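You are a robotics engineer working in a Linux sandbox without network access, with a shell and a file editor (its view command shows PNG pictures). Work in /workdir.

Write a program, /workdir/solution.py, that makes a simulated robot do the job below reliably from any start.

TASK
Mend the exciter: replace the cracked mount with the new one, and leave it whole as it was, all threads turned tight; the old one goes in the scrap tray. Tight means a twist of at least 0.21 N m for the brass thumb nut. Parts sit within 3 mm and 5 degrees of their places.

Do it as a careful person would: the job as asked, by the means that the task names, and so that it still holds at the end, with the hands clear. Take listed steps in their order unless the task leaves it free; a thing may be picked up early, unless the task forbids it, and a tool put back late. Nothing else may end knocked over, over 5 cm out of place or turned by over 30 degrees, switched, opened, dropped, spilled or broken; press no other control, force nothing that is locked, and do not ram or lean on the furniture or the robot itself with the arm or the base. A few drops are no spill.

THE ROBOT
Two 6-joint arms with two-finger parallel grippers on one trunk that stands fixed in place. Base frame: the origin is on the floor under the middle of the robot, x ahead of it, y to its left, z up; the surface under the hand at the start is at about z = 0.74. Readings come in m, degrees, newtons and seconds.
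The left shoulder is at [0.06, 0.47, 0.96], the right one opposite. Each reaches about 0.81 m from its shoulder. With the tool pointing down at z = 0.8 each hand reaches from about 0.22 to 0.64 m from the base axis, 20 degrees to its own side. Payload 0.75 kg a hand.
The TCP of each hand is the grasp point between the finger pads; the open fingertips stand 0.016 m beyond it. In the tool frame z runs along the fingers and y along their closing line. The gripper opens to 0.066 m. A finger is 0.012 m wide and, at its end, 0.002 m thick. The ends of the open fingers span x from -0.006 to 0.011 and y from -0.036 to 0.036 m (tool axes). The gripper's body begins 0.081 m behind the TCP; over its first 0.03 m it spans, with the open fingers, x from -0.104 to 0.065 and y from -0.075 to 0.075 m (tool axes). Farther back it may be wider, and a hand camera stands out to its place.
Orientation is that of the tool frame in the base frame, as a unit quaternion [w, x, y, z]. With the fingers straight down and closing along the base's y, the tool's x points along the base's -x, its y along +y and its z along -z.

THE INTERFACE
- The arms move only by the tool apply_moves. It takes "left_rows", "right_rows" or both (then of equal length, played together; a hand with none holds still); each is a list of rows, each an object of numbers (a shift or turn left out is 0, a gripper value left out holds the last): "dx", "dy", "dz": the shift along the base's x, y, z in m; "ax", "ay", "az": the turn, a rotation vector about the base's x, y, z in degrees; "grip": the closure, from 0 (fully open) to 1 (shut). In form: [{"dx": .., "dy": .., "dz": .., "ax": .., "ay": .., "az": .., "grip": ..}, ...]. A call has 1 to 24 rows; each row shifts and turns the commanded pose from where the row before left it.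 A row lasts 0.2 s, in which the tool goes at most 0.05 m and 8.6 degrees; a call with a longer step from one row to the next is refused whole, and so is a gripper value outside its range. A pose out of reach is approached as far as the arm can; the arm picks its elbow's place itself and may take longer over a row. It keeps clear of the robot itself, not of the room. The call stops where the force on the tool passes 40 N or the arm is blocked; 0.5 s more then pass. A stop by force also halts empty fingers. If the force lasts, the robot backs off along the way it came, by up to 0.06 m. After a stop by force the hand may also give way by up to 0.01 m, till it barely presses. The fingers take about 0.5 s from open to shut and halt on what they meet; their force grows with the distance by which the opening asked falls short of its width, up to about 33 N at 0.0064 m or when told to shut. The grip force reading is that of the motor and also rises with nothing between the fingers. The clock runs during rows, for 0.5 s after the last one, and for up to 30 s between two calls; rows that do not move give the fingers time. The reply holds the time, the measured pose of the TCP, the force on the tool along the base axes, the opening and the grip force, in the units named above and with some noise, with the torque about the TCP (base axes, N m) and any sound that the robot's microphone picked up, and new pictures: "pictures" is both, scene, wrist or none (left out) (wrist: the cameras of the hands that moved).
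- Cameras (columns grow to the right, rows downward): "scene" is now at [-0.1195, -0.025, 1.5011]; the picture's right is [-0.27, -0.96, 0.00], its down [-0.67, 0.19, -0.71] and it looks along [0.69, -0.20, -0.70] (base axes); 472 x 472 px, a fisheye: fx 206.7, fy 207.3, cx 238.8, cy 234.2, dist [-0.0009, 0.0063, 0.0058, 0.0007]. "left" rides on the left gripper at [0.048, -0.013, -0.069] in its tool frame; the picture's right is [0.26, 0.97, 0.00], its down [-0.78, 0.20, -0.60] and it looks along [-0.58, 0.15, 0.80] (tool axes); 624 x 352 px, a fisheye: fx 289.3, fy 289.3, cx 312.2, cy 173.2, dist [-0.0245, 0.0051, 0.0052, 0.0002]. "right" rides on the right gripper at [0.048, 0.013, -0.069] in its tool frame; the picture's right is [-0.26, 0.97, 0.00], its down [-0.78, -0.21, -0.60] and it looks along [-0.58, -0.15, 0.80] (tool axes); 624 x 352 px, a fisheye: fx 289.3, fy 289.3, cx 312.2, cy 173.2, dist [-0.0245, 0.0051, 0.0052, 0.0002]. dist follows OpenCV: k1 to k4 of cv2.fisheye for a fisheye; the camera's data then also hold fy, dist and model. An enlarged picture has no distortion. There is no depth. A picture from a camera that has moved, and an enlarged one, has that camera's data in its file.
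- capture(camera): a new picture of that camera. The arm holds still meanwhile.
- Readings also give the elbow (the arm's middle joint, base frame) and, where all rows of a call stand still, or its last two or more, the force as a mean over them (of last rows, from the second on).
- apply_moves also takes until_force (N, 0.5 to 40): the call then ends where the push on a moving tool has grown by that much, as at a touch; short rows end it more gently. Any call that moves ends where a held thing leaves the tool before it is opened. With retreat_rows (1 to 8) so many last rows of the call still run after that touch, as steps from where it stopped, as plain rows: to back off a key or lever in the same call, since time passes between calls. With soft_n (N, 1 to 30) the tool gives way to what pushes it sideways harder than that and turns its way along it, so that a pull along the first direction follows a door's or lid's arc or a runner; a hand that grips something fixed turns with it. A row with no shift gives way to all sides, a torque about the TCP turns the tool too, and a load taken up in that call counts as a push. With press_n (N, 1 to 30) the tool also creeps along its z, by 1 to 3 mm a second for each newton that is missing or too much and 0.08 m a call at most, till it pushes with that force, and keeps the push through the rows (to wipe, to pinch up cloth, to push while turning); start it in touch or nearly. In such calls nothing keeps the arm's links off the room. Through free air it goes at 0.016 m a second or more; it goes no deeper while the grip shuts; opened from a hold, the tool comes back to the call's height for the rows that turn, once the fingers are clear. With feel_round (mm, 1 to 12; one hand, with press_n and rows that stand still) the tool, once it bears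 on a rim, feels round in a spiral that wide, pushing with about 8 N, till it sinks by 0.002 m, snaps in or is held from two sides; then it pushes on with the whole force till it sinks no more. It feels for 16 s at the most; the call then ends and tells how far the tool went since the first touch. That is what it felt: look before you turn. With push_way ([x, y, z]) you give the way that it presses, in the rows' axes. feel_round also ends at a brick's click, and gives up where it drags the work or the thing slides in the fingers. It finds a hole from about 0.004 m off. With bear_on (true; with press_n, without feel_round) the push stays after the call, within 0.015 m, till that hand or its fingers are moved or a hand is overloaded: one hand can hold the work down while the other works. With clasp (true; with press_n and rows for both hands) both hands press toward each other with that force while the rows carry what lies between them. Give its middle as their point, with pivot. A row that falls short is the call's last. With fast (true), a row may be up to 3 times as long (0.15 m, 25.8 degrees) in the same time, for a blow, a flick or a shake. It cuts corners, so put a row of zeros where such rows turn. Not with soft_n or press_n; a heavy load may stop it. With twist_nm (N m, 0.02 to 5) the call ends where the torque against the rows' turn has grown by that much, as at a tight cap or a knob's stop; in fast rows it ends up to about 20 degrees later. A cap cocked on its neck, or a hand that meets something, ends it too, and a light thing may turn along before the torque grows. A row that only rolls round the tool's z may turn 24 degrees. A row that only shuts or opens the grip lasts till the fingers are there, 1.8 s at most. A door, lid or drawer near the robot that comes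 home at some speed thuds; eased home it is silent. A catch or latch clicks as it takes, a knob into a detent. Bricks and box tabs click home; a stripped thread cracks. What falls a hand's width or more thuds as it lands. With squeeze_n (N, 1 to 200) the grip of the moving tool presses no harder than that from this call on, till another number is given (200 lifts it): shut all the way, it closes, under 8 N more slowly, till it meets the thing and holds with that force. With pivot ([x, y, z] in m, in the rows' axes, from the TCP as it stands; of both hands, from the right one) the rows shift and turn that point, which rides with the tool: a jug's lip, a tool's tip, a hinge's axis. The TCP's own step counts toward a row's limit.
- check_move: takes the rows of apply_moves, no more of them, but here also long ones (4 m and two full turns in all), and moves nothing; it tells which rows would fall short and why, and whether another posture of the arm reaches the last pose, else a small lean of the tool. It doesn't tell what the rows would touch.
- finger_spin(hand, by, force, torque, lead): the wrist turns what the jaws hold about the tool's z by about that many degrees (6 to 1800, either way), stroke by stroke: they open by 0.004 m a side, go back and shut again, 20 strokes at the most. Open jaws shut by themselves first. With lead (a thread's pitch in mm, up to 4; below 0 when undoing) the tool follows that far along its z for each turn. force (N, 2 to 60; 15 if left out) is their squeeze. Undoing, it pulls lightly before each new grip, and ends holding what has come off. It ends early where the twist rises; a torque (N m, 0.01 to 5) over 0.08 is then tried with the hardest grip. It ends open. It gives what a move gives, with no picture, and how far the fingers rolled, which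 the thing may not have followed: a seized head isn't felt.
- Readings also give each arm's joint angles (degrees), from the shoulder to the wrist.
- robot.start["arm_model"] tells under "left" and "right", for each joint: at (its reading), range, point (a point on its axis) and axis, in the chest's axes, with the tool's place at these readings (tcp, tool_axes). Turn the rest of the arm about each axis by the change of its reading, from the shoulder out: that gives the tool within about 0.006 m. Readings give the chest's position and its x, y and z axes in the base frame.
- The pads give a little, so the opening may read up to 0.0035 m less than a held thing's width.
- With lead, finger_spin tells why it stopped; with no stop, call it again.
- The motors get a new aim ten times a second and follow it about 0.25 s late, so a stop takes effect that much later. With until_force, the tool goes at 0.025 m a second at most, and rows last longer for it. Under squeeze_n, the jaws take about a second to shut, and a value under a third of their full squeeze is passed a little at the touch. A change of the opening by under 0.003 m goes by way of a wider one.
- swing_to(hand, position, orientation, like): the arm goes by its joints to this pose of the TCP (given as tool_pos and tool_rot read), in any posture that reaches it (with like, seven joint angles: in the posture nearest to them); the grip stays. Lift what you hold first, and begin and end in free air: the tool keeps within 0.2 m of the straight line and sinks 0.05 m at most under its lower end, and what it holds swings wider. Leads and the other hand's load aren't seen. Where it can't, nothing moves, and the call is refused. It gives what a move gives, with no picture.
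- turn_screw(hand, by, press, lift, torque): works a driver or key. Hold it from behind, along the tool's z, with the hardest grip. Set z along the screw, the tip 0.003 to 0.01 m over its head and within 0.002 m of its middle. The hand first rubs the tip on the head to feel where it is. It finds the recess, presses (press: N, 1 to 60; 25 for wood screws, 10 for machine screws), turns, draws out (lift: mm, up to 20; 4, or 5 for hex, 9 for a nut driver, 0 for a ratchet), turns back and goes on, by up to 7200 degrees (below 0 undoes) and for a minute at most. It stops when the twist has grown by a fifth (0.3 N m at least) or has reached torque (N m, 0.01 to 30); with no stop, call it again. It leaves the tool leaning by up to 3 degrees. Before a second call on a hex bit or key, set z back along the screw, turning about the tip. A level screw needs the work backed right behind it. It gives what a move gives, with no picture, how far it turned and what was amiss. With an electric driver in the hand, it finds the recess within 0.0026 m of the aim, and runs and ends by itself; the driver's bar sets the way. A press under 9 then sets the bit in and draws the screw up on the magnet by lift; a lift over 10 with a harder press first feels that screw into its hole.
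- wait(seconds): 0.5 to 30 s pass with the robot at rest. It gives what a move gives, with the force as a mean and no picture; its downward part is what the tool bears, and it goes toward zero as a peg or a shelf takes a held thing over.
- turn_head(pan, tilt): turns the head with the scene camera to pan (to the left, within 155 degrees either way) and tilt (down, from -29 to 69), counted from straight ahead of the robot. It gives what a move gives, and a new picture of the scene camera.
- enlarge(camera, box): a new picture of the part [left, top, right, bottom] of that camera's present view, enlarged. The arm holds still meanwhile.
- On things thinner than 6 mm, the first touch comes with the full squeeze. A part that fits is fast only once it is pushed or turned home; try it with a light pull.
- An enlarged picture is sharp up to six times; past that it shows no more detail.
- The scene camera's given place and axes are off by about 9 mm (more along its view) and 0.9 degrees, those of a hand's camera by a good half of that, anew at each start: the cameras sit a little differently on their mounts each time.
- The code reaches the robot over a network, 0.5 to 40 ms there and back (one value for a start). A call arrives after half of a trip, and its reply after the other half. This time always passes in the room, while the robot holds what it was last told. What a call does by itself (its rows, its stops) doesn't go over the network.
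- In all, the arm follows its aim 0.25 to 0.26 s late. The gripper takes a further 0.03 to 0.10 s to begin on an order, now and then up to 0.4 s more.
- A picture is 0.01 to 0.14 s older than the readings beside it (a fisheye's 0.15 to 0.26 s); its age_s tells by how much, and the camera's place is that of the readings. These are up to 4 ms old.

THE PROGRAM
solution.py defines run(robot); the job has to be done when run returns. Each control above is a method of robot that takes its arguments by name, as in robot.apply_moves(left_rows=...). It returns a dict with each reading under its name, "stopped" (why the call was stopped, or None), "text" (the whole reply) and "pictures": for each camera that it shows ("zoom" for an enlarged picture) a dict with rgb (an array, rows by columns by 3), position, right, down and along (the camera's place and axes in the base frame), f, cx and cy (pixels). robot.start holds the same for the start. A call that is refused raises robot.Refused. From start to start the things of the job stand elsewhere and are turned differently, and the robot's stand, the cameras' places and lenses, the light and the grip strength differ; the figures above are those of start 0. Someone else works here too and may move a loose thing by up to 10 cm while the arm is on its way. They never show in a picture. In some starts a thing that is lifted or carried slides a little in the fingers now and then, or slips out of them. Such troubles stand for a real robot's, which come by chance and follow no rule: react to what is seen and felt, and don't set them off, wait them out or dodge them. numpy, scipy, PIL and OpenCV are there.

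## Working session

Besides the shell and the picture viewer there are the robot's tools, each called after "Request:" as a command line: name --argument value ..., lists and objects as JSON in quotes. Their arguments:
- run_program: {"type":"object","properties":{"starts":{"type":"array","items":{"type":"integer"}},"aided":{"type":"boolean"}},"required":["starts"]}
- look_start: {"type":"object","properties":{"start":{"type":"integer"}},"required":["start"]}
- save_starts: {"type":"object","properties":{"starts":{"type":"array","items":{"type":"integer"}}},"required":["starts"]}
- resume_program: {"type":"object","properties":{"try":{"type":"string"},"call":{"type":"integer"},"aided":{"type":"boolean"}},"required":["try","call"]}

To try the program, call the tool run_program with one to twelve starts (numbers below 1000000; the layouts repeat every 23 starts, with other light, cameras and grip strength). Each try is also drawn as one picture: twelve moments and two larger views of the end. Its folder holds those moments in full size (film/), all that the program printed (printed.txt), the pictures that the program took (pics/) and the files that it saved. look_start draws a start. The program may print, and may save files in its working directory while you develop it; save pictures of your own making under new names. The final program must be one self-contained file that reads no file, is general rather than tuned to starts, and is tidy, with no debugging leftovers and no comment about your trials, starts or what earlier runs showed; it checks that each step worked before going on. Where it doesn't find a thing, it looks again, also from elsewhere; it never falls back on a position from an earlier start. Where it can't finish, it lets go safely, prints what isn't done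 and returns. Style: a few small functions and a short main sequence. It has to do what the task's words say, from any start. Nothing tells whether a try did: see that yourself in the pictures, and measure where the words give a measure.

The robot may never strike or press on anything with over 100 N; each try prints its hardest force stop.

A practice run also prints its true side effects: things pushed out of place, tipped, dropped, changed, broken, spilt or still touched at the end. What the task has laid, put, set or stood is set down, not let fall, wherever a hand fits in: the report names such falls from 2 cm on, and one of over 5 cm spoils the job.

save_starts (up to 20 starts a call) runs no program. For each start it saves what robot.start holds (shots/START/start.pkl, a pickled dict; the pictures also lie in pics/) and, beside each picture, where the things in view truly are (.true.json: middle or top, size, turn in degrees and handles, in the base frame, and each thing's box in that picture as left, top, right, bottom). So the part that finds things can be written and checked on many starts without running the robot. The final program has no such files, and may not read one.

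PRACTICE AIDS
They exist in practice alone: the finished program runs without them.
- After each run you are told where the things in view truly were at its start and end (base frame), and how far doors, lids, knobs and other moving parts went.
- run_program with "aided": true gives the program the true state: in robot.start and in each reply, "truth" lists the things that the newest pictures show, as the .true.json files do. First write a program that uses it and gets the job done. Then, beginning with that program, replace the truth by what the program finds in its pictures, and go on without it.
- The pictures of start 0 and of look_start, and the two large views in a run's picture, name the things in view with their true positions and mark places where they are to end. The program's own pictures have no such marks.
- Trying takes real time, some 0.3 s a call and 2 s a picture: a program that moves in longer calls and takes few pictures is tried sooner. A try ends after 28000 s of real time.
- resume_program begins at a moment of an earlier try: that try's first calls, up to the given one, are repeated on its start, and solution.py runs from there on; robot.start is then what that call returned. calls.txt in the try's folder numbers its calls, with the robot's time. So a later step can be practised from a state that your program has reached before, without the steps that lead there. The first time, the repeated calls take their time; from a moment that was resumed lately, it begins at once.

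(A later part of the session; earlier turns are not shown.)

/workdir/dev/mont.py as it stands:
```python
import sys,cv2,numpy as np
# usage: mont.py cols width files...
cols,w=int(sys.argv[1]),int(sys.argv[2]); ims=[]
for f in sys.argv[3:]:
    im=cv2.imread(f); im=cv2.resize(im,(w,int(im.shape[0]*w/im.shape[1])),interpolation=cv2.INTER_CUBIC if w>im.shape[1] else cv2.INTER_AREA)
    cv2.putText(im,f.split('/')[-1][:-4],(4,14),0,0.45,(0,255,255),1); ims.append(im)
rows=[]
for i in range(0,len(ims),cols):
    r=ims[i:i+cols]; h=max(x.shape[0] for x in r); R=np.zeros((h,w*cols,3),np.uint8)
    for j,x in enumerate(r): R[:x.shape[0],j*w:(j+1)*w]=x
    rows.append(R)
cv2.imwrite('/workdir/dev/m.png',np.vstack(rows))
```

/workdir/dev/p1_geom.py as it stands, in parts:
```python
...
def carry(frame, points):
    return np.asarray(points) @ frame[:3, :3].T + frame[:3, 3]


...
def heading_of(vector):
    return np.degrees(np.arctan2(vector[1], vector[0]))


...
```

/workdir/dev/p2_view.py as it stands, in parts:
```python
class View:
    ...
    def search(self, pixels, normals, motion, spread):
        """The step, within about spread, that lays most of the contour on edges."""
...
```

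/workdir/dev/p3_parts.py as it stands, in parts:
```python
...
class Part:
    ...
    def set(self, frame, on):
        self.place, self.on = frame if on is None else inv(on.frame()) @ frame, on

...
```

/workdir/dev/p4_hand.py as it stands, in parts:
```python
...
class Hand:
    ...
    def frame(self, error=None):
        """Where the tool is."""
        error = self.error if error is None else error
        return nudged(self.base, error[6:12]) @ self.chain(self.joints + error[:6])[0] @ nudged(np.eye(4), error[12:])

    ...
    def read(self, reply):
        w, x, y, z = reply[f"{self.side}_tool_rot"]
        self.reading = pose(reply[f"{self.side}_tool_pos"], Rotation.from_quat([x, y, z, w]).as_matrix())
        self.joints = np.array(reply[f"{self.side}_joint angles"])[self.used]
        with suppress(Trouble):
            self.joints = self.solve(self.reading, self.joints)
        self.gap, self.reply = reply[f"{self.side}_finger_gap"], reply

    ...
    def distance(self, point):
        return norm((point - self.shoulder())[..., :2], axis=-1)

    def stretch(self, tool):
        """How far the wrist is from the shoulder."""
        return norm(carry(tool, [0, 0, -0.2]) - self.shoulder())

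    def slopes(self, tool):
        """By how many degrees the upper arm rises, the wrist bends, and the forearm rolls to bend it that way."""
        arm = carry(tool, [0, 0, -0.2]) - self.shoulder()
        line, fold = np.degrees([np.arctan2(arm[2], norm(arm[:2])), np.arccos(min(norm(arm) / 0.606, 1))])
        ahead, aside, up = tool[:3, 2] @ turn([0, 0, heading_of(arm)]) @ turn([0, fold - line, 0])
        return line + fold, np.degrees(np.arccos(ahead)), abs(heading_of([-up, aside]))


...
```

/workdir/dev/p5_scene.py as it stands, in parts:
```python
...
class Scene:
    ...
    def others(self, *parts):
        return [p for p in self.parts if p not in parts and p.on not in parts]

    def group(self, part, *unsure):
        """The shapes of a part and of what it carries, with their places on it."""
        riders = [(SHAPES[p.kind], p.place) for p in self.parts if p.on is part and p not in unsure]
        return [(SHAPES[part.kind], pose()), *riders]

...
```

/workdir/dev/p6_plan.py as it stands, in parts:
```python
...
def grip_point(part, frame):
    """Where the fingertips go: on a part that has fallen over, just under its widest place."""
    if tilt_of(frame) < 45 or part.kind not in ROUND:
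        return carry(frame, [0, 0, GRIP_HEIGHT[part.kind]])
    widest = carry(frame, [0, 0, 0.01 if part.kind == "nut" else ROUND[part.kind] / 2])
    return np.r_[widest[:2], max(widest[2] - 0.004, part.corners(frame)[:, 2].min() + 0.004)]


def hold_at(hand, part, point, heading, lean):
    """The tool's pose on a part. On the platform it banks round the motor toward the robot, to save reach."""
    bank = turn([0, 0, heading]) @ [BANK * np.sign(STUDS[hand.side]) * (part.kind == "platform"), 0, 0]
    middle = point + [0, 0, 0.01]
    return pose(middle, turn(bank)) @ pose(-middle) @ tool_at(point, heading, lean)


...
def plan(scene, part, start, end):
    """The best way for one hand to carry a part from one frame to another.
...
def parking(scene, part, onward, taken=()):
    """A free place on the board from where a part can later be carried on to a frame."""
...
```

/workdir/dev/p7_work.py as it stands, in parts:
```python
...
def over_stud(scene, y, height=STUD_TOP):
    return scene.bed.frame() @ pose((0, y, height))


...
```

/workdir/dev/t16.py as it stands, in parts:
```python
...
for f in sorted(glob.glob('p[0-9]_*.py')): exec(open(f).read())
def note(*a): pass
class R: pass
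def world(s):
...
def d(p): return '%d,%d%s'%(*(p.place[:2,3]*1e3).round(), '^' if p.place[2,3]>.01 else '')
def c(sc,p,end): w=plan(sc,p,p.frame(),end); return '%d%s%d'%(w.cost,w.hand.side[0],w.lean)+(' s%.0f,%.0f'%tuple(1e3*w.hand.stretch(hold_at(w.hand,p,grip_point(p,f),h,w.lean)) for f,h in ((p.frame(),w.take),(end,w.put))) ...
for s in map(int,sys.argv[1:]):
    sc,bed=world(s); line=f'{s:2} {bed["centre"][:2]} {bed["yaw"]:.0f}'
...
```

View /workdir/dev/m.png

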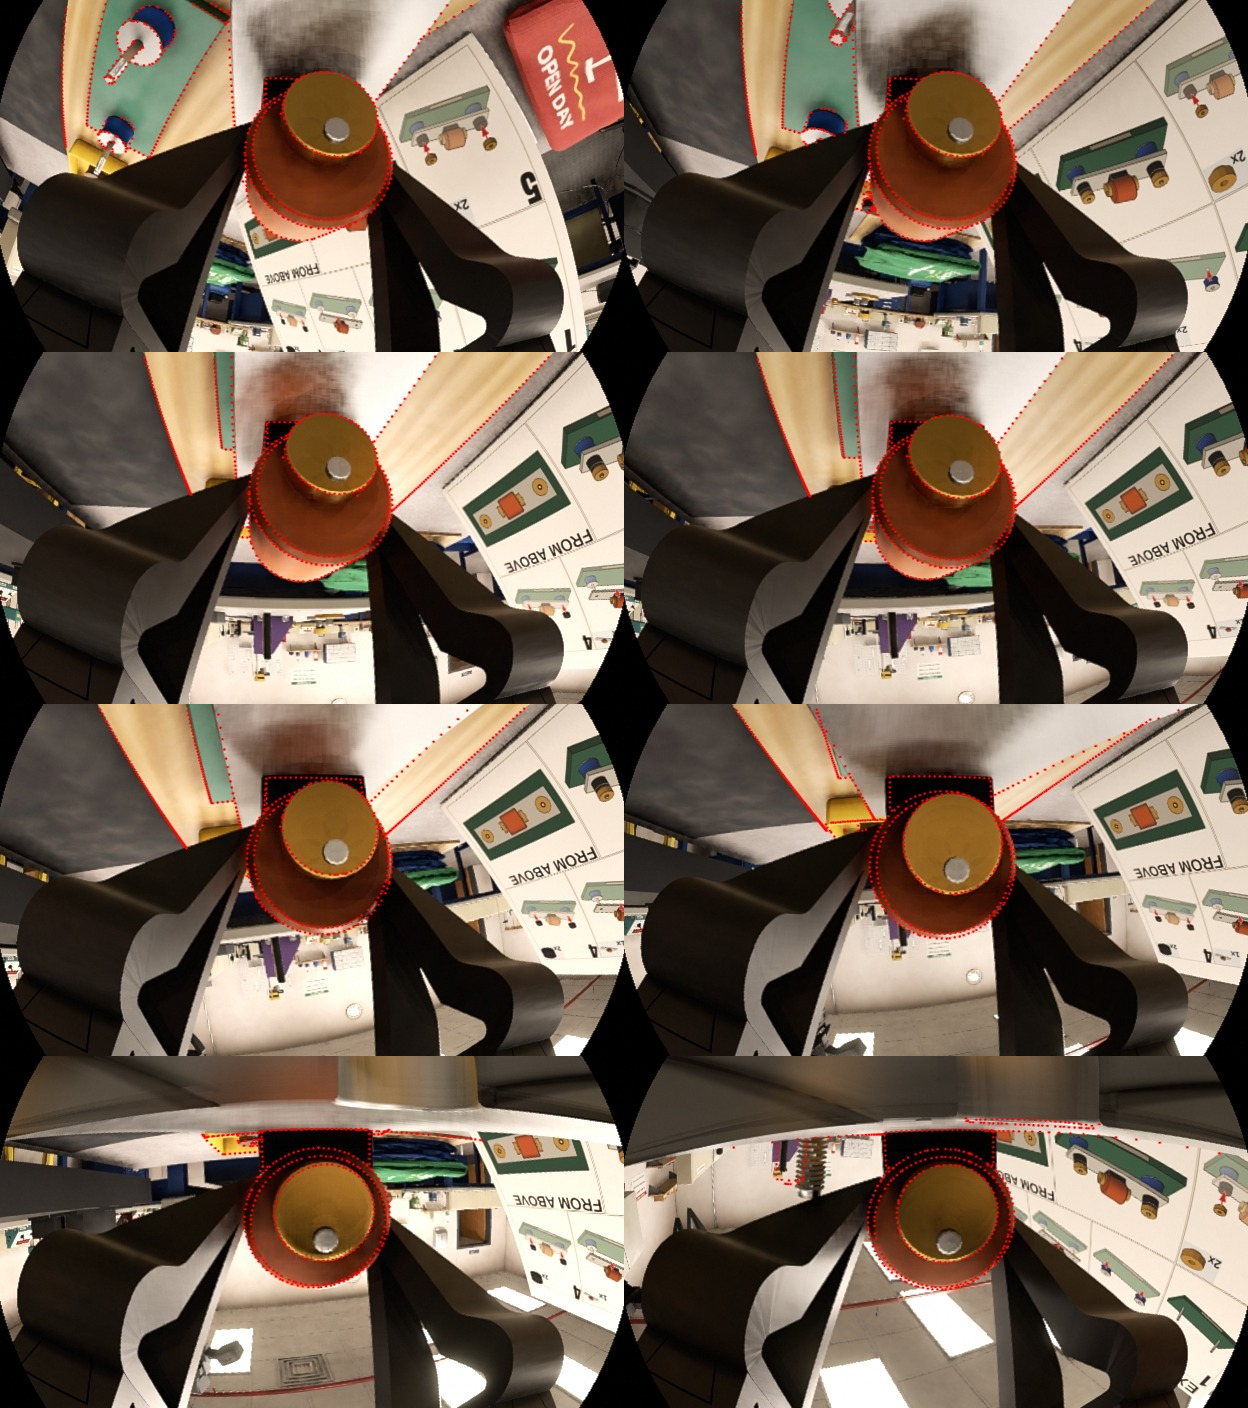

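```bash
cd /workdir/runs; m=$(grep -n "STEP 12" 041_start175/notes.txt | cut -d: -f1); e=$(grep -n "STEP 13" 041_start175/notes.txt | cut -d: -f1); sed -n "$m,${e}p" 041_start175/notes.txt | grep -v "look\|bed hidden" | sed 's/sag.*miss/miss/' | cut -c1-150 | head -120
```

```text
STEP 12 put on the platform
PLAN platform [1.0 -0.3 79.1] 12.78 right 10 90.06 89.62
   mv l - short [0.1 0.3 0.1 -0.0 -0.1 -0.1] ways [-1.0 -1.0] dq [-3.4 -7.0] q3 45 miss [-1.0 -0.4 -4.2 0.3 0.2 -0.2] 
   mv l - short [-0.2 -0.1 -0.0 0.0 0.1 0.5] ways [-1.0 1.0] dq [-66.7 71.8] q3 117 miss [-0.2 1.0 0.3 0.0 0.1 0.7] 
   mv r - short [-0.0 -0.0 -0.0 -0.1 -0.3 0.2] ways [1.0 -1.0] dq [53.0 -41.2] q3 75 miss [1.3 -0.2 0.6 0.0 -0.3 -0.2] 
   mv r - short [-0.1 -0.3 0.1 0.1 -0.2 0.1] ways [1.0 1.0] dq [1.7 1.2] q3 76 miss [0.8 -0.2 2.2 0.2 -0.3 -0.2] 
  locate platform [0.7 -6.4 0.0 0.0 -0.0 -0.1] -> [105.6 -225.5 -0.4] 0.36
  locate platform [-5.9 -8.1 -0.2 0.0 -0.0 -4.5] -> [99.1 -227.2 -0.6] 0.22
  shot 60
TROUBLE put_on the platform is not where it was
   mv r - short [-0.1 0.4 -0.3 0.2 0.1 -0.2] ways [-1.0 -1.0] dq [-4.3 -4.3] q3 72 miss [0.5 0.2 -2.0 0.1 0.3 0.1] 
  seek platform 0.11 0.21 [96.3 -220.5 -0.0] 0.00
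  seek platform 0.12 0.49 [106.4 -226.7 -1.8] 12.63
  seek platform 0.15 0.16 [100.5 -177.6 0.1] 0.00
  seek platform 0.19 0.30 [105.4 -179.9 -1.7] 8.05
  seek platform 0.20 0.44 [105.7 -178.5 0.0] 0.00
  shot 61
   mv r - short [0.0 0.2 -0.4 -0.2 0.2 0.3] ways [-1.0 -1.0] dq [-1.6 -3.1] q3 68 miss [1.1 -0.1 -0.0 -0.1 0.0 -0.2] 
   mv r - short [-0.3 -0.2 0.0 0.3 -0.0 -0.2] ways [-1.0 1.0] dq [-48.3 47.8] q3 117 miss [-0.2 -0.3 0.6 0.3 -0.1 -0.1] 
  seek platform 0.22 0.81 [105.8 -134.2 0.0] 0.00
  seek platform 0.28 0.81 [105.8 -134.2 0.0] 0.00
  seek platform 0.28 0.81 [105.8 -134.2 0.0] 0.00
  seek platform 0.34 0.81 [105.8 -134.2 0.0] 0.00
  seek platform 0.46 0.81 [105.8 -134.2 0.0] 0.00
  shot 62
SPOT platform 31.74 [80.0 -230.0] 30.00
PLAN platform [80.0 -230.0 0.0] 9.07 right 25 89.94 120.00
   mv r - short [0.1 0.2 0.0 0.3 -0.2 0.3] ways [1.0 -1.0] dq [55.8 -45.2] q3 72 miss [-0.3 1.3 -1.5 0.3 0.3 -0.4] 
   mv r - short [0.0 0.1 -0.2 -0.1 0.3 0.3] ways [1.0 1.0] dq [1.8 1.6] q3 73 miss [-0.2 0.5 -0.0 -0.0 0.2 -0.1] 
  locate platform [-0.1 0.3 0.0 -0.0 -0.0 0.1] -> [105.7 -133.9 0.1] 0.84
  shot 63
   mv r - short [-0.0 0.0 -0.0 0.3 0.1 -0.4] ways [1.0 -1.0] dq [4.3 -2.6] q3 71 miss [-0.2 0.6 0.1 0.2 -0.0 0.3] 
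  locate platform [0.2 -0.3 0.1 -0.0 0.0 -0.0] -> [105.8 -134.2 0.2] 0.74
  shot 64
   settle 0 [-0.7 0.3 -37.9 0.2 -0.1 0.3]
   mv r - short [-0.0 -0.0 0.2 0.6 -0.2 -0.2] ways [1.0 1.0] dq [3.7 0.8] q3 72 miss [-0.1 0.6 -0.0 0.4 0.1 -0.2] 
   settle 0 [-0.1 0.6 -0.0 0.4 0.1 -0.2]
at r tip [108.2 -134.9 24.5] z [11.7 23.9] F [1.6 1.2 3.5] Tz 0.15 gap 56.10 0.00 q6 -95.5 t 862.3 
shut r tip [108.2 -134.8 24.3] z [11.6 24.1] F [0.0 -0.3 5.8] Tz 0.12 gap 40.10 32.90 q6 -95.8 t 863.6 
   mv r - short [0.1 -0.3 0.1 0.2 0.2 0.2] ways [0.0 -1.0] dq [0.3 -24.2] q3 47 miss [-1.6 1.0 2.7 3.9 -11.0 -0.2] [0.0 -0.8 -0.5 0.1 0.1 0.1]
lifted r tip [106.8 -136.8 130.8] z [1.6 20.6] F [2.3 1.1 -6.6] Tz -0.07 gap 40.10 33.00 q6 -79.9 t 867.9 
  locate platform [0.1 -0.1 0.6 -0.0 0.1 -0.1] -> [100.2 -137.9 109.0] 0.71
  shot 65
   mv r - short [-0.1 0.1 -0.3 0.4 0.3 0.1] ways [0.0 1.0] dq [-0.1 2.9] q3 50 miss [-0.1 0.2 1.7 1.2 -12.9 -0.3] [-0.0 -0.8 -0.6 0.2 0.2 0.1]
   mv r - short [0.1 0.2 0.8 0.2 -0.6 -0.1] ways [0.0 1.0] dq [-0.2 16.4] q3 67 miss [-2.9 0.5 -5.5 -0.5 -4.0 -0.3] [-0.0 -0.8 -0.2 0.3 -0.1 0.0]
  locate platform [-0.2 0.6 0.0 1.1 0.4 0.2] -> [79.8 -229.8 25.5] 0.73
  shot 66
   mv r S short [0.1 0.9 0.6 -0.7 -0.5 0.3] ways [0.0 1.0] dq [-0.9 5.0] q3 72 miss [-4.7 -2.0 -12.0 -1.0 0.1 -0.0] [-0.0 -0.8 -0.2 0.3 -0.1 0.0]
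down r tip [87.0 -227.1 31.5] z [-1.4 26.7] F [7.4 -1.2 4.2] Tz 0.15 gap 40.20 32.90 q6 -134.9 t 880.6 
  part [4.7 2.7 8.1] 1.04
   mv r - short [0.0 -0.3 0.3 0.1 -0.1 -0.1] ways [-1.0 -1.0] dq [-4.0 -1.5] q3 70 miss [-0.5 0.3 1.5 0.1 -0.1 0.0] 
  shot 67
  locate platform [3.0 -6.6 -0.0 0.0 0.0 0.8] -> [87.7 -234.0 -0.0] 0.36
  locate platform [3.5 -7.5 -0.1 0.0 0.0 0.9] -> [88.3 -234.8 -0.1] 0.38
  seek platform 0.10 0.16 [84.2 -225.8 5.5] 0.00
  seek platform 0.14 0.15 [90.7 -233.6 0.0] 0.00
  seek platform 0.15 0.53 [84.2 -227.9 7.8] 0.01
  seek platform 0.16 0.53 [84.2 -227.9 7.8] 0.01
  seek platform 0.17 0.53 [84.2 -227.9 7.9] 0.01
  shot 68
   mv r - short [-0.0 0.2 -0.5 -0.1 0.2 0.1] ways [-1.0 -1.0] dq [-4.6 -3.4] q3 66 miss [1.3 -0.1 0.5 -0.1 -0.1 -0.0] 
   mv r - short [-0.1 -0.0 0.1 0.1 -0.4 -0.1] ways [-1.0 1.0] dq [-56.3 50.3] q3 117 miss [1.1 0.4 -0.2 0.2 -0.3 -0.0] 
  seek platform 0.22 0.36 [235.6 -149.2 -12.0] 0.00
  seek platform 0.27 0.69 [91.8 -231.3 0.1] 0.00
  seek platform 0.32 0.68 [91.9 -231.3 0.1] 0.00
  seek platform 0.35 0.69 [91.9 -231.3 0.1] 0.00
  seek platform 0.43 0.68 [91.8 -231.3 0.1] 0.01
  shot 69
PLAN platform [1.0 -0.3 79.1] 15.34 right 10 118.20 89.62
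   mv r - short [-0.2 0.1 0.1 0.1 0.2 -0.3] ways [1.0 -1.0] dq [53.0 -42.7] q3 74 miss [-0.6 -1.4 -1.3 0.0 0.3 0.1] 
   mv r - short [0.1 0.0 -0.2 -0.3 0.2 0.4] ways [1.0 1.0] dq [1.5 1.6] q3 76 miss [-0.1 0.2 0.2 -0.2 0.1 -0.2] 
  locate platform [-5.9 2.2 0.1 -0.0 0.0 2.5] -> [86.0 -229.2 0.1] 0.36
  locate platform [-7.7 5.4 0.2 -0.0 0.0 2.7] -> [84.1 -225.9 0.3] 0.36
  shot 70
TROUBLE put_on the platform is not where it was
   mv r - short [0.0 -0.1 0.1 -0.1 0.1 -0.2] ways [-1.0 -1.0] dq [-3.6 -4.6] q3 72 miss [-0.8 -0.2 0.0 -0.1 0.0 0.3] 
   mv r - short [-0.0 -0.1 0.3 0.0 -0.2 -0.1] ways [-1.0 -1.0] dq [-1.3 -3.8] q3 68 miss [-0.6 -0.2 -0.5 0.0 0.0 0.0] 
   mv r - short [0.3 0.1 0.0 -0.2 0.2 0.4] ways [-1.0 1.0] dq [-49.6 49.2] q3 117 miss [-0.7 0.6 -0.7 -0.2 0.3 -0.1] 
  seek bed 0.23 0.91 [1.1 -0.4 0.0] 0.01
  seek bed 0.23 0.92 [1.2 -0.5 0.0] 0.01
  seek bed 0.36 0.91 [1.1 -0.4 0.0] 0.01
  seek bed 0.40 0.91 [1.1 -0.5 0.0] 0.01
  seek bed 0.57 0.91 [1.2 -0.5 0.0] 0.01
check_bed 0.68 [0.4 -0.1 -0.1 0.0 -0.2 0.4]
  seek platform 0.15 0.53 [84.2 -227.6 7.6] 0.00
  seek platform 0.16 0.54 [84.2 -227.5 7.6] 0.00
  seek platform 0.18 0.55 [84.2 -227.6 7.8] 0.00
  seek platform 0.18 0.53 [84.2 -227.6 7.6] 0.00
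  seek platform 0.20 0.53 [84.2 -227.6 7.6] 0.00
  shot 71
  seek platform 0.23 0.67 [92.2 -232.0 0.0] 0.01
  seek platform 0.26 0.71 [92.1 -231.8 0.1] 0.01
  seek platform 0.29 0.70 [92.2 -231.8 0.1] 0.01
  seek platform 0.38 0.71 [92.1 -231.8 0.1] 0.01
  seek platform 0.44 0.71 [92.1 -231.8 0.1] 0.01
  shot 72
PLAN platform [1.2 -0.5 79.0] 15.60 right 10 118.16 90.01
   mv r - short [0.0 0.1 -0.3 -0.0 0.1 0.0] ways [1.0 -1.0] dq [53.2 -42.5] q3 74 miss [1.1 0.3 0.7 -0.0 -0.1 0.0] 
   mv r - short [0.1 -0.1 -0.3 -0.2 0.0 0.3] ways [1.0 1.0] dq [1.6 1.3] q3 76 miss [1.4 0.2 2.2 -0.1 -0.3 -0.2] 
  locate platform [-6.2 2.8 0.1 -0.0 0.0 2.6] -> [85.9 -229.0 0.2] 0.36
  shot 73
   mv r - short [0.2 -0.1 0.1 -0.2 -0.1 0.3] ways [1.0 1.0] dq [2.4 1.2] q3 77 miss [-0.5 1.2 0.3 -0.1 -0.1 -0.0] 
  locate platform [-1.7 2.8 0.0 -0.0 0.0 0.3] -> [84.2 -226.2 0.2] 0.37
  shot 74
   settle 1 [-0.3 0.5 -36.3 0.5 -0.6 0.1]
   mv r - short [0.0 0.0 0.1 0.2 -0.1 -0.3] ways [1.0 1.0] dq [3.2 1.7] q3 79 miss [-0.4 0.6 -0.4 0.1 -0.0 0.1] 
   settle 0 [-0.4 0.6 -0.4 0.1 -0.0 0.1]
at r tip [86.7 -225.8 24.9] z [6.5 14.6] F [2.1 -0.7 4.5] Tz 0.11 gap 56.00 0.10 q6 -119.9 t 972.2 
shut r tip [86.6 -225.7 24.7] z [6.5 14.8] F [2.4 -0.1 6.6] Tz 0.14 gap 39.70 33.40 q6 -120.1 t 973.5 
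   mv r - short [-0.0 -0.1 -0.2 0.3 0.5 -0.1] ways [0.0 -1.0] dq [0.1 -22.8] q3 56 miss [-1.1 0.5 2.5 2.9 -11.5 0.0] [0.0 -0.8 -0.6 0.1 0.2 -0.0]
lifted r tip [84.7 -227.0 132.0] z [-4.6 12.0] F [-3.8 -0.7 -8.8] Tz -0.05 gap 38.80 30.60 q6 -110.5 t 977.7 
  locate platform [1.4 1.0 7.1 4.9 0.1 -2.0] -> [78.8 -227.5 116.0] 0.71
  shot 75
   mv r - short [-0.0 0.2 -0.2 0.1 -0.1 -0.0] ways [0.0 1.0] dq [-0.2 0.8] q3 56 miss [0.6 0.3 -0.9 2.5 -4.4 -0.1] [-0.0 -0.8 -0.7 0.2 0.2 -0.0]
   mv r - short [0.0 -0.0 0.7 0.0 -0.6 0.1] ways [0.0 1.0] dq [0.0 1.2] q3 58 miss [-0.8 -0.3 -3.0 2.0 -3.8 -0.1] [-0.0 -0.8 -0.4 0.2 -0.1 -0.0]
  locate platform [-0.3 -0.1 0.1 -0.1 0.5 -0.0] -> [39.4 -113.4 104.4] 0.73
  shot 76
   mv r - short [0.1 -0.1 0.8 -0.5 -0.3 0.3] ways [1.0 -1.0] dq [2.6 -4.2] q3 54 miss [-0.8 -1.9 -3.1 -0.6 -0.1 -0.1] [0.0 -0.8 -0.1 -0.0 -0.1 0.1]
   mv r S short [-0.1 0.0 -0.3 -0.0 0.1 -0.2] ways [0.0 1.0] dq [-0.0 4.1] q3 57 miss [1.5 -0.2 1.7 -0.5 0.4 0.1] [0.0 -0.8 -0.2 -0.0 -0.0 0.0]
  locate platform [0.6 0.0 -0.0 0.0 -1.0 -0.1] -> [1.2 0.8 83.3] 0.70
```

```bash
cd /workdir/runs; cat > ../dev/plat.py <<'EOF'
import sys,re
for r in sys.argv[1:]:
    t=open(r+'/notes.txt').read()
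    m=re.search(r'STEP \d+ put on the platform\n(.*?)(\nSTEP|\Z)',t,re.S)
    if not m: continue
    out=[];nf=0
    for l in m.group(1).split('\n'):
        if l.startswith('   feel'): nf+=1; continue
        if l.startswith(('PLAN','  WHERE','TROUBLE','FAULT','  GAUGE')) and nf: out.append(f'f{nf}'); nf=0
        if l.startswith('PLAN'): w=l.split(']')[1].split(); out.append(f'P{float(w[0]):.0f}{w[1][0]}{w[2]}')
        if l.startswith('  WHERE'):
            a=re.findall(r'-?\d+\.\d+',l); out.append('(%s,%s,%s|%s,%s)'%tuple('%.0f'%float(x) for x in a[:5]))
        if l.startswith('TROUBLE'): out.append('T:'+l[-14:])
        if l.startswith('FAULT'): out.append(l)
    print(r[:3],r.split('start')[1],' '.join(out)[:330])
EOF
python ../dev/plat.py 039_* 041_*
```

```text
039 115 P14r10 (-0,-0,4|2,2) f4 (-1,-1,-4|1,1) (1,1,-17|-1,0) f2 (1,1,-27|0,-0) (1,2,-40|-2,0)
039 116 P5l30 (2,-1,2|-2,1) f2 (-1,2,-5|-1,0) (1,1,-22|0,-4) (1,0,-24|-2,-6) f4 (-0,-0,-40|-2,0)
039 119 P11l25 (-0,-0,3|1,-1) f3 (-1,2,-5|2,-0) (2,0,-16|-0,-0) f4 (1,1,-29|-2,1) (1,1,-39|-0,-0) FAULT slide:platform T:ut_on injected P9l25 P12l25 (-0,1,4|2,-2) f2 (-1,3,-4|2,-2) (1,1,-24|-0,0) (1,1,-39|-0,-0)
039 120 P4l15 (-0,-0,4|1,-1) f2 (-1,2,-5|1,-1) (1,0,-20|-1,2) f1 (1,0,-23|-0,4) (-0,-3,-38|1,1) T:t where it was T:not to be seen T:not to be seen T:not to be seen T:not to be seen T:not to be seen T:not to be seen T:not to be seen T:not to be seen T:not to be seen
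039 122 FAULT bed12 P6r30 (3,0,5|-2,-0) f2 (0,1,-3|-1,-4) (5,6,-14|1,-16) f9 (3,9,-13|-0,-16) f9 T:t where it was T:ht arm's reach T:ht arm's reach T:ht arm's reach T:ht arm's reach T:ht arm's reach T:ht arm's reach T:ht arm's reach T:ht arm's reach T:ht arm's reach
039 130 FAULT believe:platform P7r30 T:t where it was P18r25 (-0,-1,7|2,2) f2 (-1,-2,-6|2,2) (1,-0,-26|0,0) (1,0,-39|-1,0)
039 144 P23l25 (-0,-0,4|2,-2) f5 (-0,2,-7|2,-1) (1,0,-30|-1,1) (0,0,-39|0,-0)
039 146 P17l25 (-0,1,2|2,-2) f6 (-2,1,-4|2,-4) (-1,1,-27|-0,-5) (1,-1,-39|-1,-0)
039 155 P21l25 (-1,1,6|4,-4) f2 (-1,2,-5|3,-3) (1,1,-27|1,-1) (1,1,-38|0,-0)
039 186 P8r20 P20r25 (-0,-0,6|2,2) f9 (0,-0,2|2,2) (-0,-0,3|2,2) f2 (-1,-2,-6|2,2) (1,1,-16|-0,0) f2 (1,0,-29|-2,-2) (0,0,-39|0,0)
039 94 P23r25 (-2,-0,6|3,3) f5 (-1,-1,-4|2,3) (0,0,-27|1,0) (1,0,-39|-1,-0)
041 120 P10l15 (1,-0,4|1,-1) f3 (-1,1,-4|-0,-1) (-0,-0,-28|-0,1) (1,-2,-40|0,-0)
041 122 FAULT bed12 P6r30 (2,2,6|-2,-1) f3 (0,2,-4|-2,-5) (4,5,-14|1,-15) f9 (3,7,-13|-0,-16) f9 (4,4,-14|-2,-9) f9 T:ht arm's reach T:ht arm's reach T:ht arm's reach T:ht arm's reach T:ht arm's reach T:ht arm's reach T:ht arm's reach T:ht arm's reach T:ht arm's reach T:ht arm's reach
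041 163 P17r30 (-1,-1,5|3,3) f2 (-1,-1,-4|3,2) (-0,-1,-30|-0,2) (1,1,-40|0,0)
041 164 P18l25 (0,1,4|2,-2) f3 (-1,2,-6|1,-2) (1,1,-26|0,-3) (1,0,-38|-0,-0)
041 170 P9r10 (2,-0,6|-1,0) f2 (0,-1,-4|-1,-0) (0,-1,-28|0,-1) (0,0,-40|-1,0)
041 171 P7l30 (-3,2,4|6,-3) f9 (-3,2,-4|2,-5) (0,1,-31|-3,-2) (2,0,-38|-0,-0)
041 173 P9l30 (-0,0,5|1,-1) f2 (-0,2,-4|0,-0) (2,-0,-16|-0,0) f3 (2,-0,-28|-1,0) (2,-0,-40|-1,-0)
041 174 P13l30 (-3,2,3|5,-4) f8 (-3,0,-4|5,4) (2,-1,-16|-2,0) f3 (0,-1,-27|0,-0) (2,-1,-39|-2,0)
041 175 P13r10 T:t where it was P9r25 P15r10 T:t where it was P16r10 (2,2,5|-2,-1) f2 (0,-0,-6|-2,-4) (0,0,-17|-1,0) f2 (1,0,-26|-1,-1) (1,0,-40|-0,-0)
041 179 P19l25 (-1,1,4|3,-3) f2 (-1,2,-4|3,-2) (1,0,-28|-0,0) (1,1,-39|0,-0)
041 180 P13l35 (-2,2,2|6,-4) f8 (-4,2,-4|2,-4) (-1,-2,-12|-4,-7) f9 (1,3,-13|-1,-10) f9 (2,8,-14|0,-13) f2 T:ft arm's reach T: not come down T:not to be seen P10l30 P8l15 P14l25 T:e measured one P11l25 (-1,2,6|2,-4) f2 (-1,2,-4|2,-3) (1,1,-28|-0,0) (1,0,-39|-0,-0)
```

```bash
cd /workdir/runs; python ../dev/mont.py 2 624 041_start175/s06[6-9]* 041_start175/s07[0-3]*
```

```text
(no output)
```

View /workdir/dev/m.png

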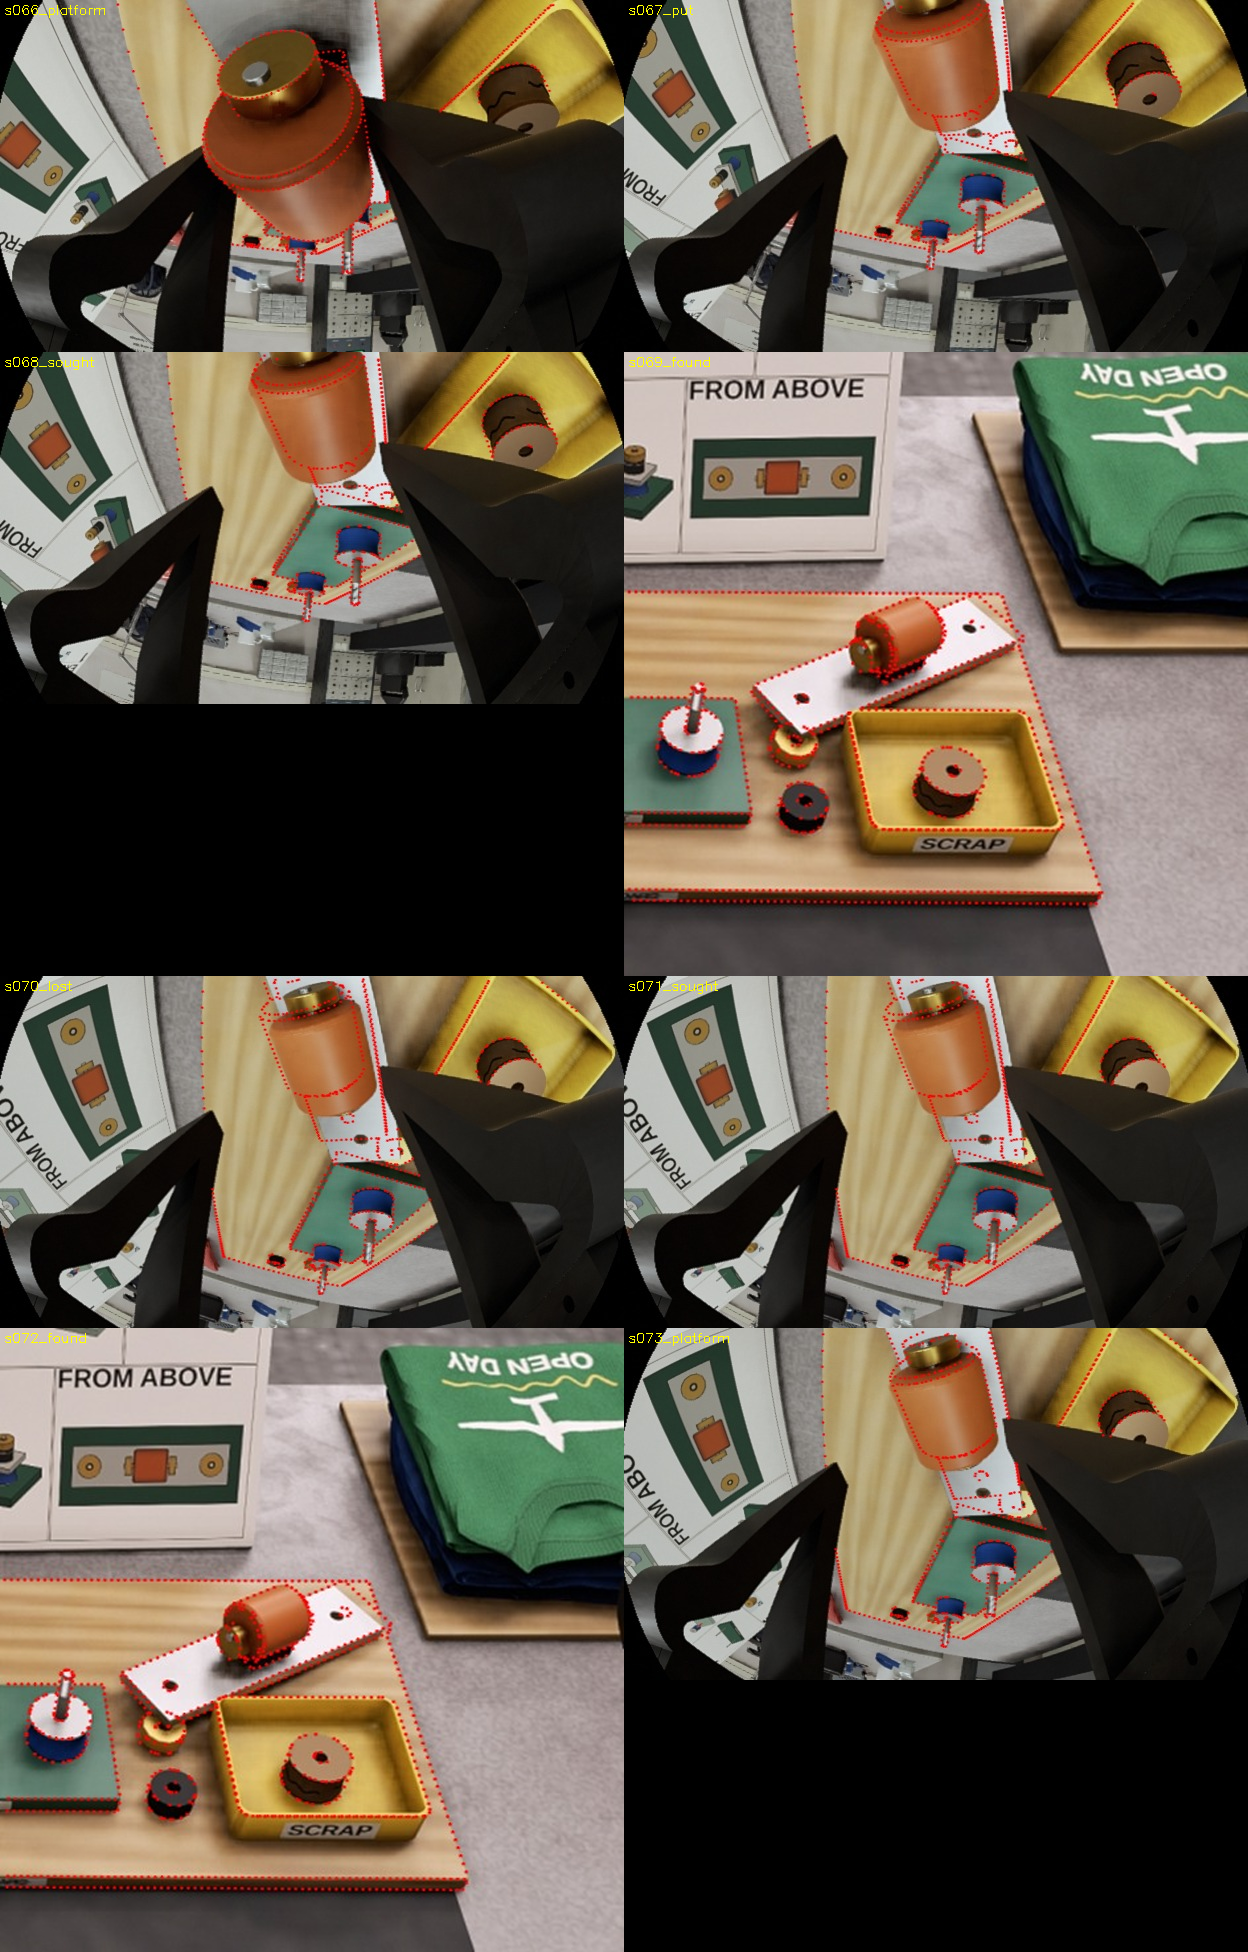

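```bash
cd /workdir/runs; m=$(grep -n "FAULT tray" 041_start127/notes.txt | cut -d: -f1); sed -n "$m,+100p" 041_start127/notes.txt | grep -v "look\|bed hidden\|  mv" | cut -c1-130 | head -60
```

```text
FAULT tray
  locate tray [0.1 -3.7 0.0 -0.0 -0.0 -0.1] -> [25.3 -288.6 0.1] 0.07
  locate tray [6.8 20.9 -0.1 -0.0 -0.0 0.1] -> [31.9 -264.1 -0.0] 0.48
  locate right mount [0.2 0.1 -0.2 -0.2 0.1 -0.0] -> [24.2 -284.0 60.3] 0.77
  shot 57
  locate right mount [-0.5 -0.2 0.1 0.0 0.4 0.0] -> [35.0 -263.1 30.3] 0.73
  shot 58
down r tip [44.1 -259.7 41.2] z [28.7 13.5] F [5.9 1.4 18.1] Tz -0.07 gap 37.60 32.90 q6 19.4 t 842.9 
  part [12.7 4.8 25.0] 3.76
TROUBLE scrap the right mount does not come down
SPOT right mount 11.97 [-70.0 -300.0] 0.00
  locate right mount [-0.5 -0.3 0.4 -0.8 0.2 -0.1] -> [-69.3 -294.5 32.8] 0.84
  shot 59
down r tip [-66.1 -292.6 20.4] z [27.7 12.7] F [-5.0 -1.8 15.3] Tz -0.16 gap 35.90 32.50 q6 48.8 t 857.7 
  part [3.6 7.3 8.6] 1.69
TROUBLE scrap the right mount does not come down
SPOT right mount 8.46 [-70.0 -300.0] 0.00
  locate right mount [3.7 1.6 5.1 -3.7 3.0 0.0] -> [-67.6 -298.2 23.8] 0.28
  locate right mount [5.1 3.1 6.2 6.9 -14.4 -0.1] -> [-66.1 -296.7 24.8] 0.38
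  shot 60
TROUBLE scrap the right mount is not where it was
SPOT right mount 8.53 [-70.0 -300.0] 0.00
  locate right mount [3.2 1.5 5.4 -4.0 3.6 0.0] -> [-69.5 -300.3 22.2] 0.22
  locate right mount [5.2 2.8 5.9 6.6 -14.7 0.1] -> [-67.5 -299.0 22.8] 0.34
  shot 61
TROUBLE scrap the right mount is not where it was
SPOT right mount 8.51 [-70.0 -300.0] 0.00
  locate right mount [3.9 1.2 3.3 0.5 -1.7 0.0] -> [-66.9 -298.5 22.4] 0.20
  locate right mount [5.8 3.4 5.8 7.3 -16.0 -0.0] -> [-65.0 -296.3 24.8] 0.37
  shot 62
TROUBLE scrap the right mount is not where it was
SPOT right mount 8.52 [-70.0 -300.0] 0.00
  locate right mount [3.5 1.5 5.1 -4.0 3.3 -0.0] -> [-66.7 -298.5 24.1] 0.26
  locate right mount [5.6 3.2 5.9 7.3 -15.9 -0.0] -> [-64.7 -296.8 25.0] 0.40
  shot 63
TROUBLE scrap the right mount is not where it was
SPOT right mount 8.53 [-70.0 -300.0] 0.00
  locate right mount [3.2 1.1 5.6 -5.0 3.8 0.0] -> [-66.9 -299.1 24.7] 0.25
  locate right mount [5.7 3.3 5.8 6.9 -16.0 -0.0] -> [-64.4 -296.8 24.8] 0.38
  shot 64
TROUBLE scrap the right mount is not where it was
SPOT right mount 8.53 [-70.0 -300.0] 0.00
  locate right mount [3.6 1.1 3.6 -0.0 -1.3 0.0] -> [-66.0 -298.3 23.1] 0.21
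  locate right mount [-0.5 -1.0 10.9 -4.3 -1.1 0.2] -> [-70.1 -300.4 30.5] 0.28
  shot 65
TROUBLE scrap the right mount is not where it was
SPOT right mount 8.54 [-70.0 -300.0] 0.00
  locate right mount [3.3 1.4 5.0 -4.2 4.0 -0.0] -> [-66.9 -297.7 25.2] 0.24
  locate right mount [-0.4 -1.0 10.8 -4.1 -1.2 0.3] -> [-70.6 -300.1 31.0] 0.31
  shot 66
TROUBLE scrap the right mount is not where it was
SPOT right mount 8.54 [-70.0 -300.0] 0.00
  locate right mount [3.7 1.5 5.2 -3.7 2.7 -0.0] -> [-65.5 -297.0 26.1] 0.28
  locate right mount [-1.0 -1.1 11.2 -3.9 -0.9 0.1] -> [-70.1 -299.5 32.0] 0.31
  shot 67
TROUBLE scrap the right mount is not where it was
Traceback (most recent call last):
  File "solution.py", line 1501, in run
```

```bash
cd /workdir/runs; m=$(grep -n "TROUBLE" 041_start122/notes.txt | head -1 | cut -d: -f1); sed -n "$((m-16)),+34p" 041_start122/notes.txt | sed 's/sag.*miss/miss/' | cut -c1-150
```

```text
   feel 8 [-1.7 -3.2 1.6 11.1 -10.4 -0.3] [1.9 0.7] [8.7 8.2 2.3]
   mv r - short [0.3 1.9 -1.2 -0.3 1.1 -0.5] ways [1.0 -1.0] dq [12.4 -25.8] q3 40 miss [-2.6 -0.9 -14.0 -1.7 0.9 0.5] [-0.1 -0.8 -0.2 0.4 -0.1 -0.2]
look right [0.2 -0.1 0.6 -0.1 0.0 -0.2] 0.54
  bed hidden
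  locate platform [0.2 2.9 0.8 7.5 -1.0 3.5] -> [25.9 26.1 65.5] 0.50
  shot 72
  WHERE [4.0 4.1 -13.6] [-2.5 -8.9] 2.66 F [-6.4 -8.0 3.9] gap 40.40 990.90
   feel 0 [-2.2 -3.3 0.6 6.3 -4.9 -0.7] [0.0 0.0] [15.0 14.2 -0.9]
   feel 1 [-1.6 -2.8 0.7 6.1 -5.4 0.1] [-0.0 0.0] [13.6 13.2 2.6]
   feel 2 [-1.7 -2.9 0.8 6.4 -5.8 0.3] [0.0 -0.0] [4.7 5.0 -0.6]
   feel 3 [-1.8 -2.8 0.9 6.8 -6.0 0.2] [0.2 0.3] [14.5 13.9 1.9]
   feel 4 [-2.0 -2.9 0.9 7.0 -6.2 0.2] [-0.7 -0.1] [14.0 12.6 2.8]
   feel 5 [-2.1 -2.9 1.0 7.4 -6.5 0.3] [0.8 -0.5] [12.3 13.2 3.9]
   feel 6 [-2.5 -3.1 1.2 7.7 -7.0 0.5] [-0.3 1.3] [8.0 7.2 0.5]
   feel 7 [-2.6 -3.2 1.2 8.0 -7.0 0.6] [-0.8 -1.5] [14.3 12.8 2.0]
   feel 8 [-0.5 -3.1 1.8 9.0 -7.9 -0.5] [1.9 0.7] [10.7 11.7 3.9]
TROUBLE put_on a pose is out of the right arm's reach
SPOT platform 18.92 [100.0 -130.0] -30.00
   mv r - short [-0.0 0.3 -0.6 -0.7 0.4 0.0] ways [0.0 -1.0] dq [-0.3 -7.7] q3 42 miss [2.4 -1.3 0.6 0.8 -1.7 -0.1] [-0.1 -0.8 -0.5 0.1 0.0 -0.1]
TROUBLE put_on a pose is out of the right arm's reach
SPOT platform 38.36 [100.0 -130.0] -30.00
TROUBLE put_on a pose is out of the right arm's reach
SPOT platform 39.16 [100.0 -130.0] -30.00
TROUBLE put_on a pose is out of the right arm's reach
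SPOT platform 38.85 [100.0 -130.0] -30.00
TROUBLE put_on a pose is out of the right arm's reach
SPOT platform 39.28 [100.0 -130.0] -30.00
TROUBLE put_on a pose is out of the right arm's reach
SPOT platform 39.54 [100.0 -130.0] -30.00
TROUBLE put_on a pose is out of the right arm's reach
SPOT platform 39.72 [100.0 -130.0] -30.00
TROUBLE put_on a pose is out of the right arm's reach
SPOT platform 39.70 [100.0 -130.0] -30.00
TROUBLE put_on a pose is out of the right arm's reach
SPOT platform 40.87 [100.0 -130.0] -30.00
```

```bash
cd /workdir/dev; cat > t20.py <<'EOF'
# offline dry run of the platform's two carries
import json, pickle, sys, glob
src=''.join(open(f).read() for f in sorted(glob.glob(sys.argv[1]+'/p[0-9]_*.py'))); exec(src)
exec(open('t16.py').read().split("def note")[1].split("for s in map")[0].replace("(*a): pass","def note(*a): pass",1))
def ex(sc,p,end):
    w=plan(sc,p,p.frame(),end); T=[hold_at(w.hand,p,grip_point(p,f),h,w.lean) for f,h in ((p.frame(),w.take),(end,w.put))]
    return 'c%2d %s%d ex%+.1f s%.0f,%.0f'%(w.cost,w.hand.side[0],w.lean,w.hand.slopes(T[1])[0]-w.hand.slopes(T[0])[0],*[1e3*w.hand.stretch(t) for t in T])
for s in map(int,sys.argv[2:]):
    sc,bed=world(s); p=sc.platform
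    for q in sc.nuts+sc.bushes: sc.parts.remove(q)
    pl=parking(sc,p,over_stud(sc,0)); line=f'{s:2} {bed["centre"][:2]} | {d(pl)} {heading_of(pl.place[:2,0]):.0f} | {ex(sc,p,pl.place)} | '; p.set(pl.place,None)
    print(line+ex(sc,p,over_stud(sc,0))+' gap %.0f'%(1e3*min(q.distance(carry(p.frame(),[(x,y,.008) for x in(-.026,.026) for y in np.linspace(-.1,.1,21)])).min() for q in sc.others(p,sc.board))),flush=True)
EOF
(python t20.py . 0 1 2 3 4 5 6 7 8 9 > a.txt & python t20.py . 10 11 12 13 14 15 16 17 18 19 > b.txt; wait); cat a.txt b.txt
```

```text
 0 [0.495, -0.085] | 90,-220 0 | c 4 r20 ex-2.1 s504,490 | c12 r10 ex+1.9 s497,533 gap 14
 1 [0.494, 0.021] | 60,170 75 | c16 l20 ex+2.0 s546,516 | c 3 l30 ex+0.3 s482,530 gap 25
 2 [0.493, -0.011] | 100,-150 -30 | c 5 r30 ex+0.8 s528,501 | c18 r30 ex+2.7 s501,533 gap 2
 3 [0.495, 0.015] | 100,170 30 | c 9 l30 ex+1.7 s528,495 | c10 l30 ex+1.8 s495,533 gap 33
 4 [0.495, 0.015] | 100,170 30 | c 9 l30 ex+1.7 s528,495 | c11 l30 ex+1.8 s495,533 gap 33
 5 [0.49, 0.025] | 60,170 75 | c12 l20 ex+2.0 s540,508 | c 4 l30 ex+0.6 s475,523 gap 25
 6 [0.493, 0.014] | 60,160 75 | c13 l25 ex+2.2 s538,505 | c 5 l30 ex+0.9 s489,532 gap 17
 7 [0.493, -0.077] | 90,-220 0 | c 4 r20 ex-1.4 s507,490 | c 8 r10 ex+1.0 s497,537 gap 14
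 8 [0.492, 0.024] | 60,160 75 | c 8 l20 ex+1.3 s542,515 | c 6 l35 ex+1.1 s466,515 gap 17
 9 [0.499, -0.079] | 90,-220 0 | c 3 r20 ex-0.1 s510,485 | c 7 r10 ex-0.3 s494,540 gap 14
10 [0.549, 0.152] | 50,180 75 | c 2 l15 ex-1.0 s520,502 | c 6 l30 ex+1.1 s449,501 gap 25
11 [0.495, 0.015] | 100,170 30 | c 9 l30 ex+1.7 s528,495 | c10 l30 ex+1.8 s495,533 gap 33
12 [0.553, 0.139] | 50,180 75 | c 2 l20 ex+0.4 s522,497 | c 5 l30 ex+0.7 s462,513 gap 27
13 [0.495, 0.015] | 100,170 30 | c 9 l30 ex+1.7 s528,495 | c10 l30 ex+1.8 s495,533 gap 33
14 [0.49, -0.072] | 90,-220 0 | c 3 r20 ex-0.2 s508,483 | c 7 r10 ex-0.3 s492,538 gap 14
15 [0.494, -0.011] | 100,-170 -30 | c 8 r30 ex+1.5 s531,500 | c12 r30 ex+2.0 s500,535 gap 2
16 [0.491, 0.032] | 60,170 75 | c 7 l20 ex+1.5 s537,507 | c 4 l35 ex+0.5 s458,512 gap 25
17 [0.495, 0.023] | 60,160 75 | c10 l25 ex+2.0 s533,499 | c 6 l30 ex+1.2 s483,526 gap 17
18 [0.492, 0.024] | 100,170 30 | c 5 l25 ex+1.1 s530,502 | c13 l25 ex+2.2 s502,535 gap 33
19 [0.495, 0.015] | 100,170 30 | c 9 l30 ex+1.7 s528,495 | c10 l30 ex+1.8 s495,533 gap 33
```

```bash
cd /workdir/runs; python - <<'EOF'
import glob,re,collections,numpy as np
S=collections.defaultdict(list)
for f in glob.glob('03[789]_*/notes.txt')+glob.glob('041_*/notes.txt'):
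    t=open(f).read()
    if 'FAULT' in t: t=t[:t.index('FAULT')]
    for m in re.finditer(r'locate (?:\w+ )?(\w+) \[(.*?)\] -> \[(.*?)\] ([\d.]+)',t):
        z=float(m[3].split()[2]); S[m[1]+('' if m[1]!='platform' else ' low' if z<3 or 36<z<40 else ' held')].append(float(m[4]))
for k,v in S.items(): print(k,len(v),np.percentile(v,[0,0.5,1,2,5,10,50]).round(2), np.sort([x for x in v if .4<x<.62])[:25])
EOF
```

```text
bed 3966 [0.47 0.55 0.57 0.59 0.61 0.64 0.73] [0.47 0.49 0.5  0.5  0.51 0.51 0.52 0.52 0.52 0.52 0.52 0.52 0.53 0.53
 0.54 0.54 0.54 0.55 0.55 0.55 0.55 0.55 0.56 0.56 0.56]
nut 1831 [0.52 0.62 0.64 0.67 0.71 0.74 0.84] [0.52 0.56 0.58 0.6  0.61 0.61]
bush 842 [0.03 0.11 0.44 0.53 0.6  0.66 0.87] [0.43 0.44 0.45 0.47 0.47 0.48 0.51 0.51 0.52 0.52 0.53 0.53 0.53 0.53
 0.54 0.54 0.54 0.54 0.55 0.55 0.55 0.56 0.56 0.56 0.56]
platform held 303 [0.41 0.56 0.56 0.58 0.63 0.65 0.71] [0.41 0.56 0.56 0.56 0.57 0.58 0.58 0.59 0.59 0.61 0.61 0.61]
platform low 184 [0.22 0.35 0.36 0.36 0.64 0.67 0.79] [0.59]
mount 642 [0.   0.16 0.47 0.61 0.72 0.77 0.87] [0.45 0.46 0.49 0.54 0.54 0.56 0.58 0.61 0.61 0.61]
tray 37 [0.58 0.59 0.61 0.64 0.69 0.75 0.92] [0.58]
```

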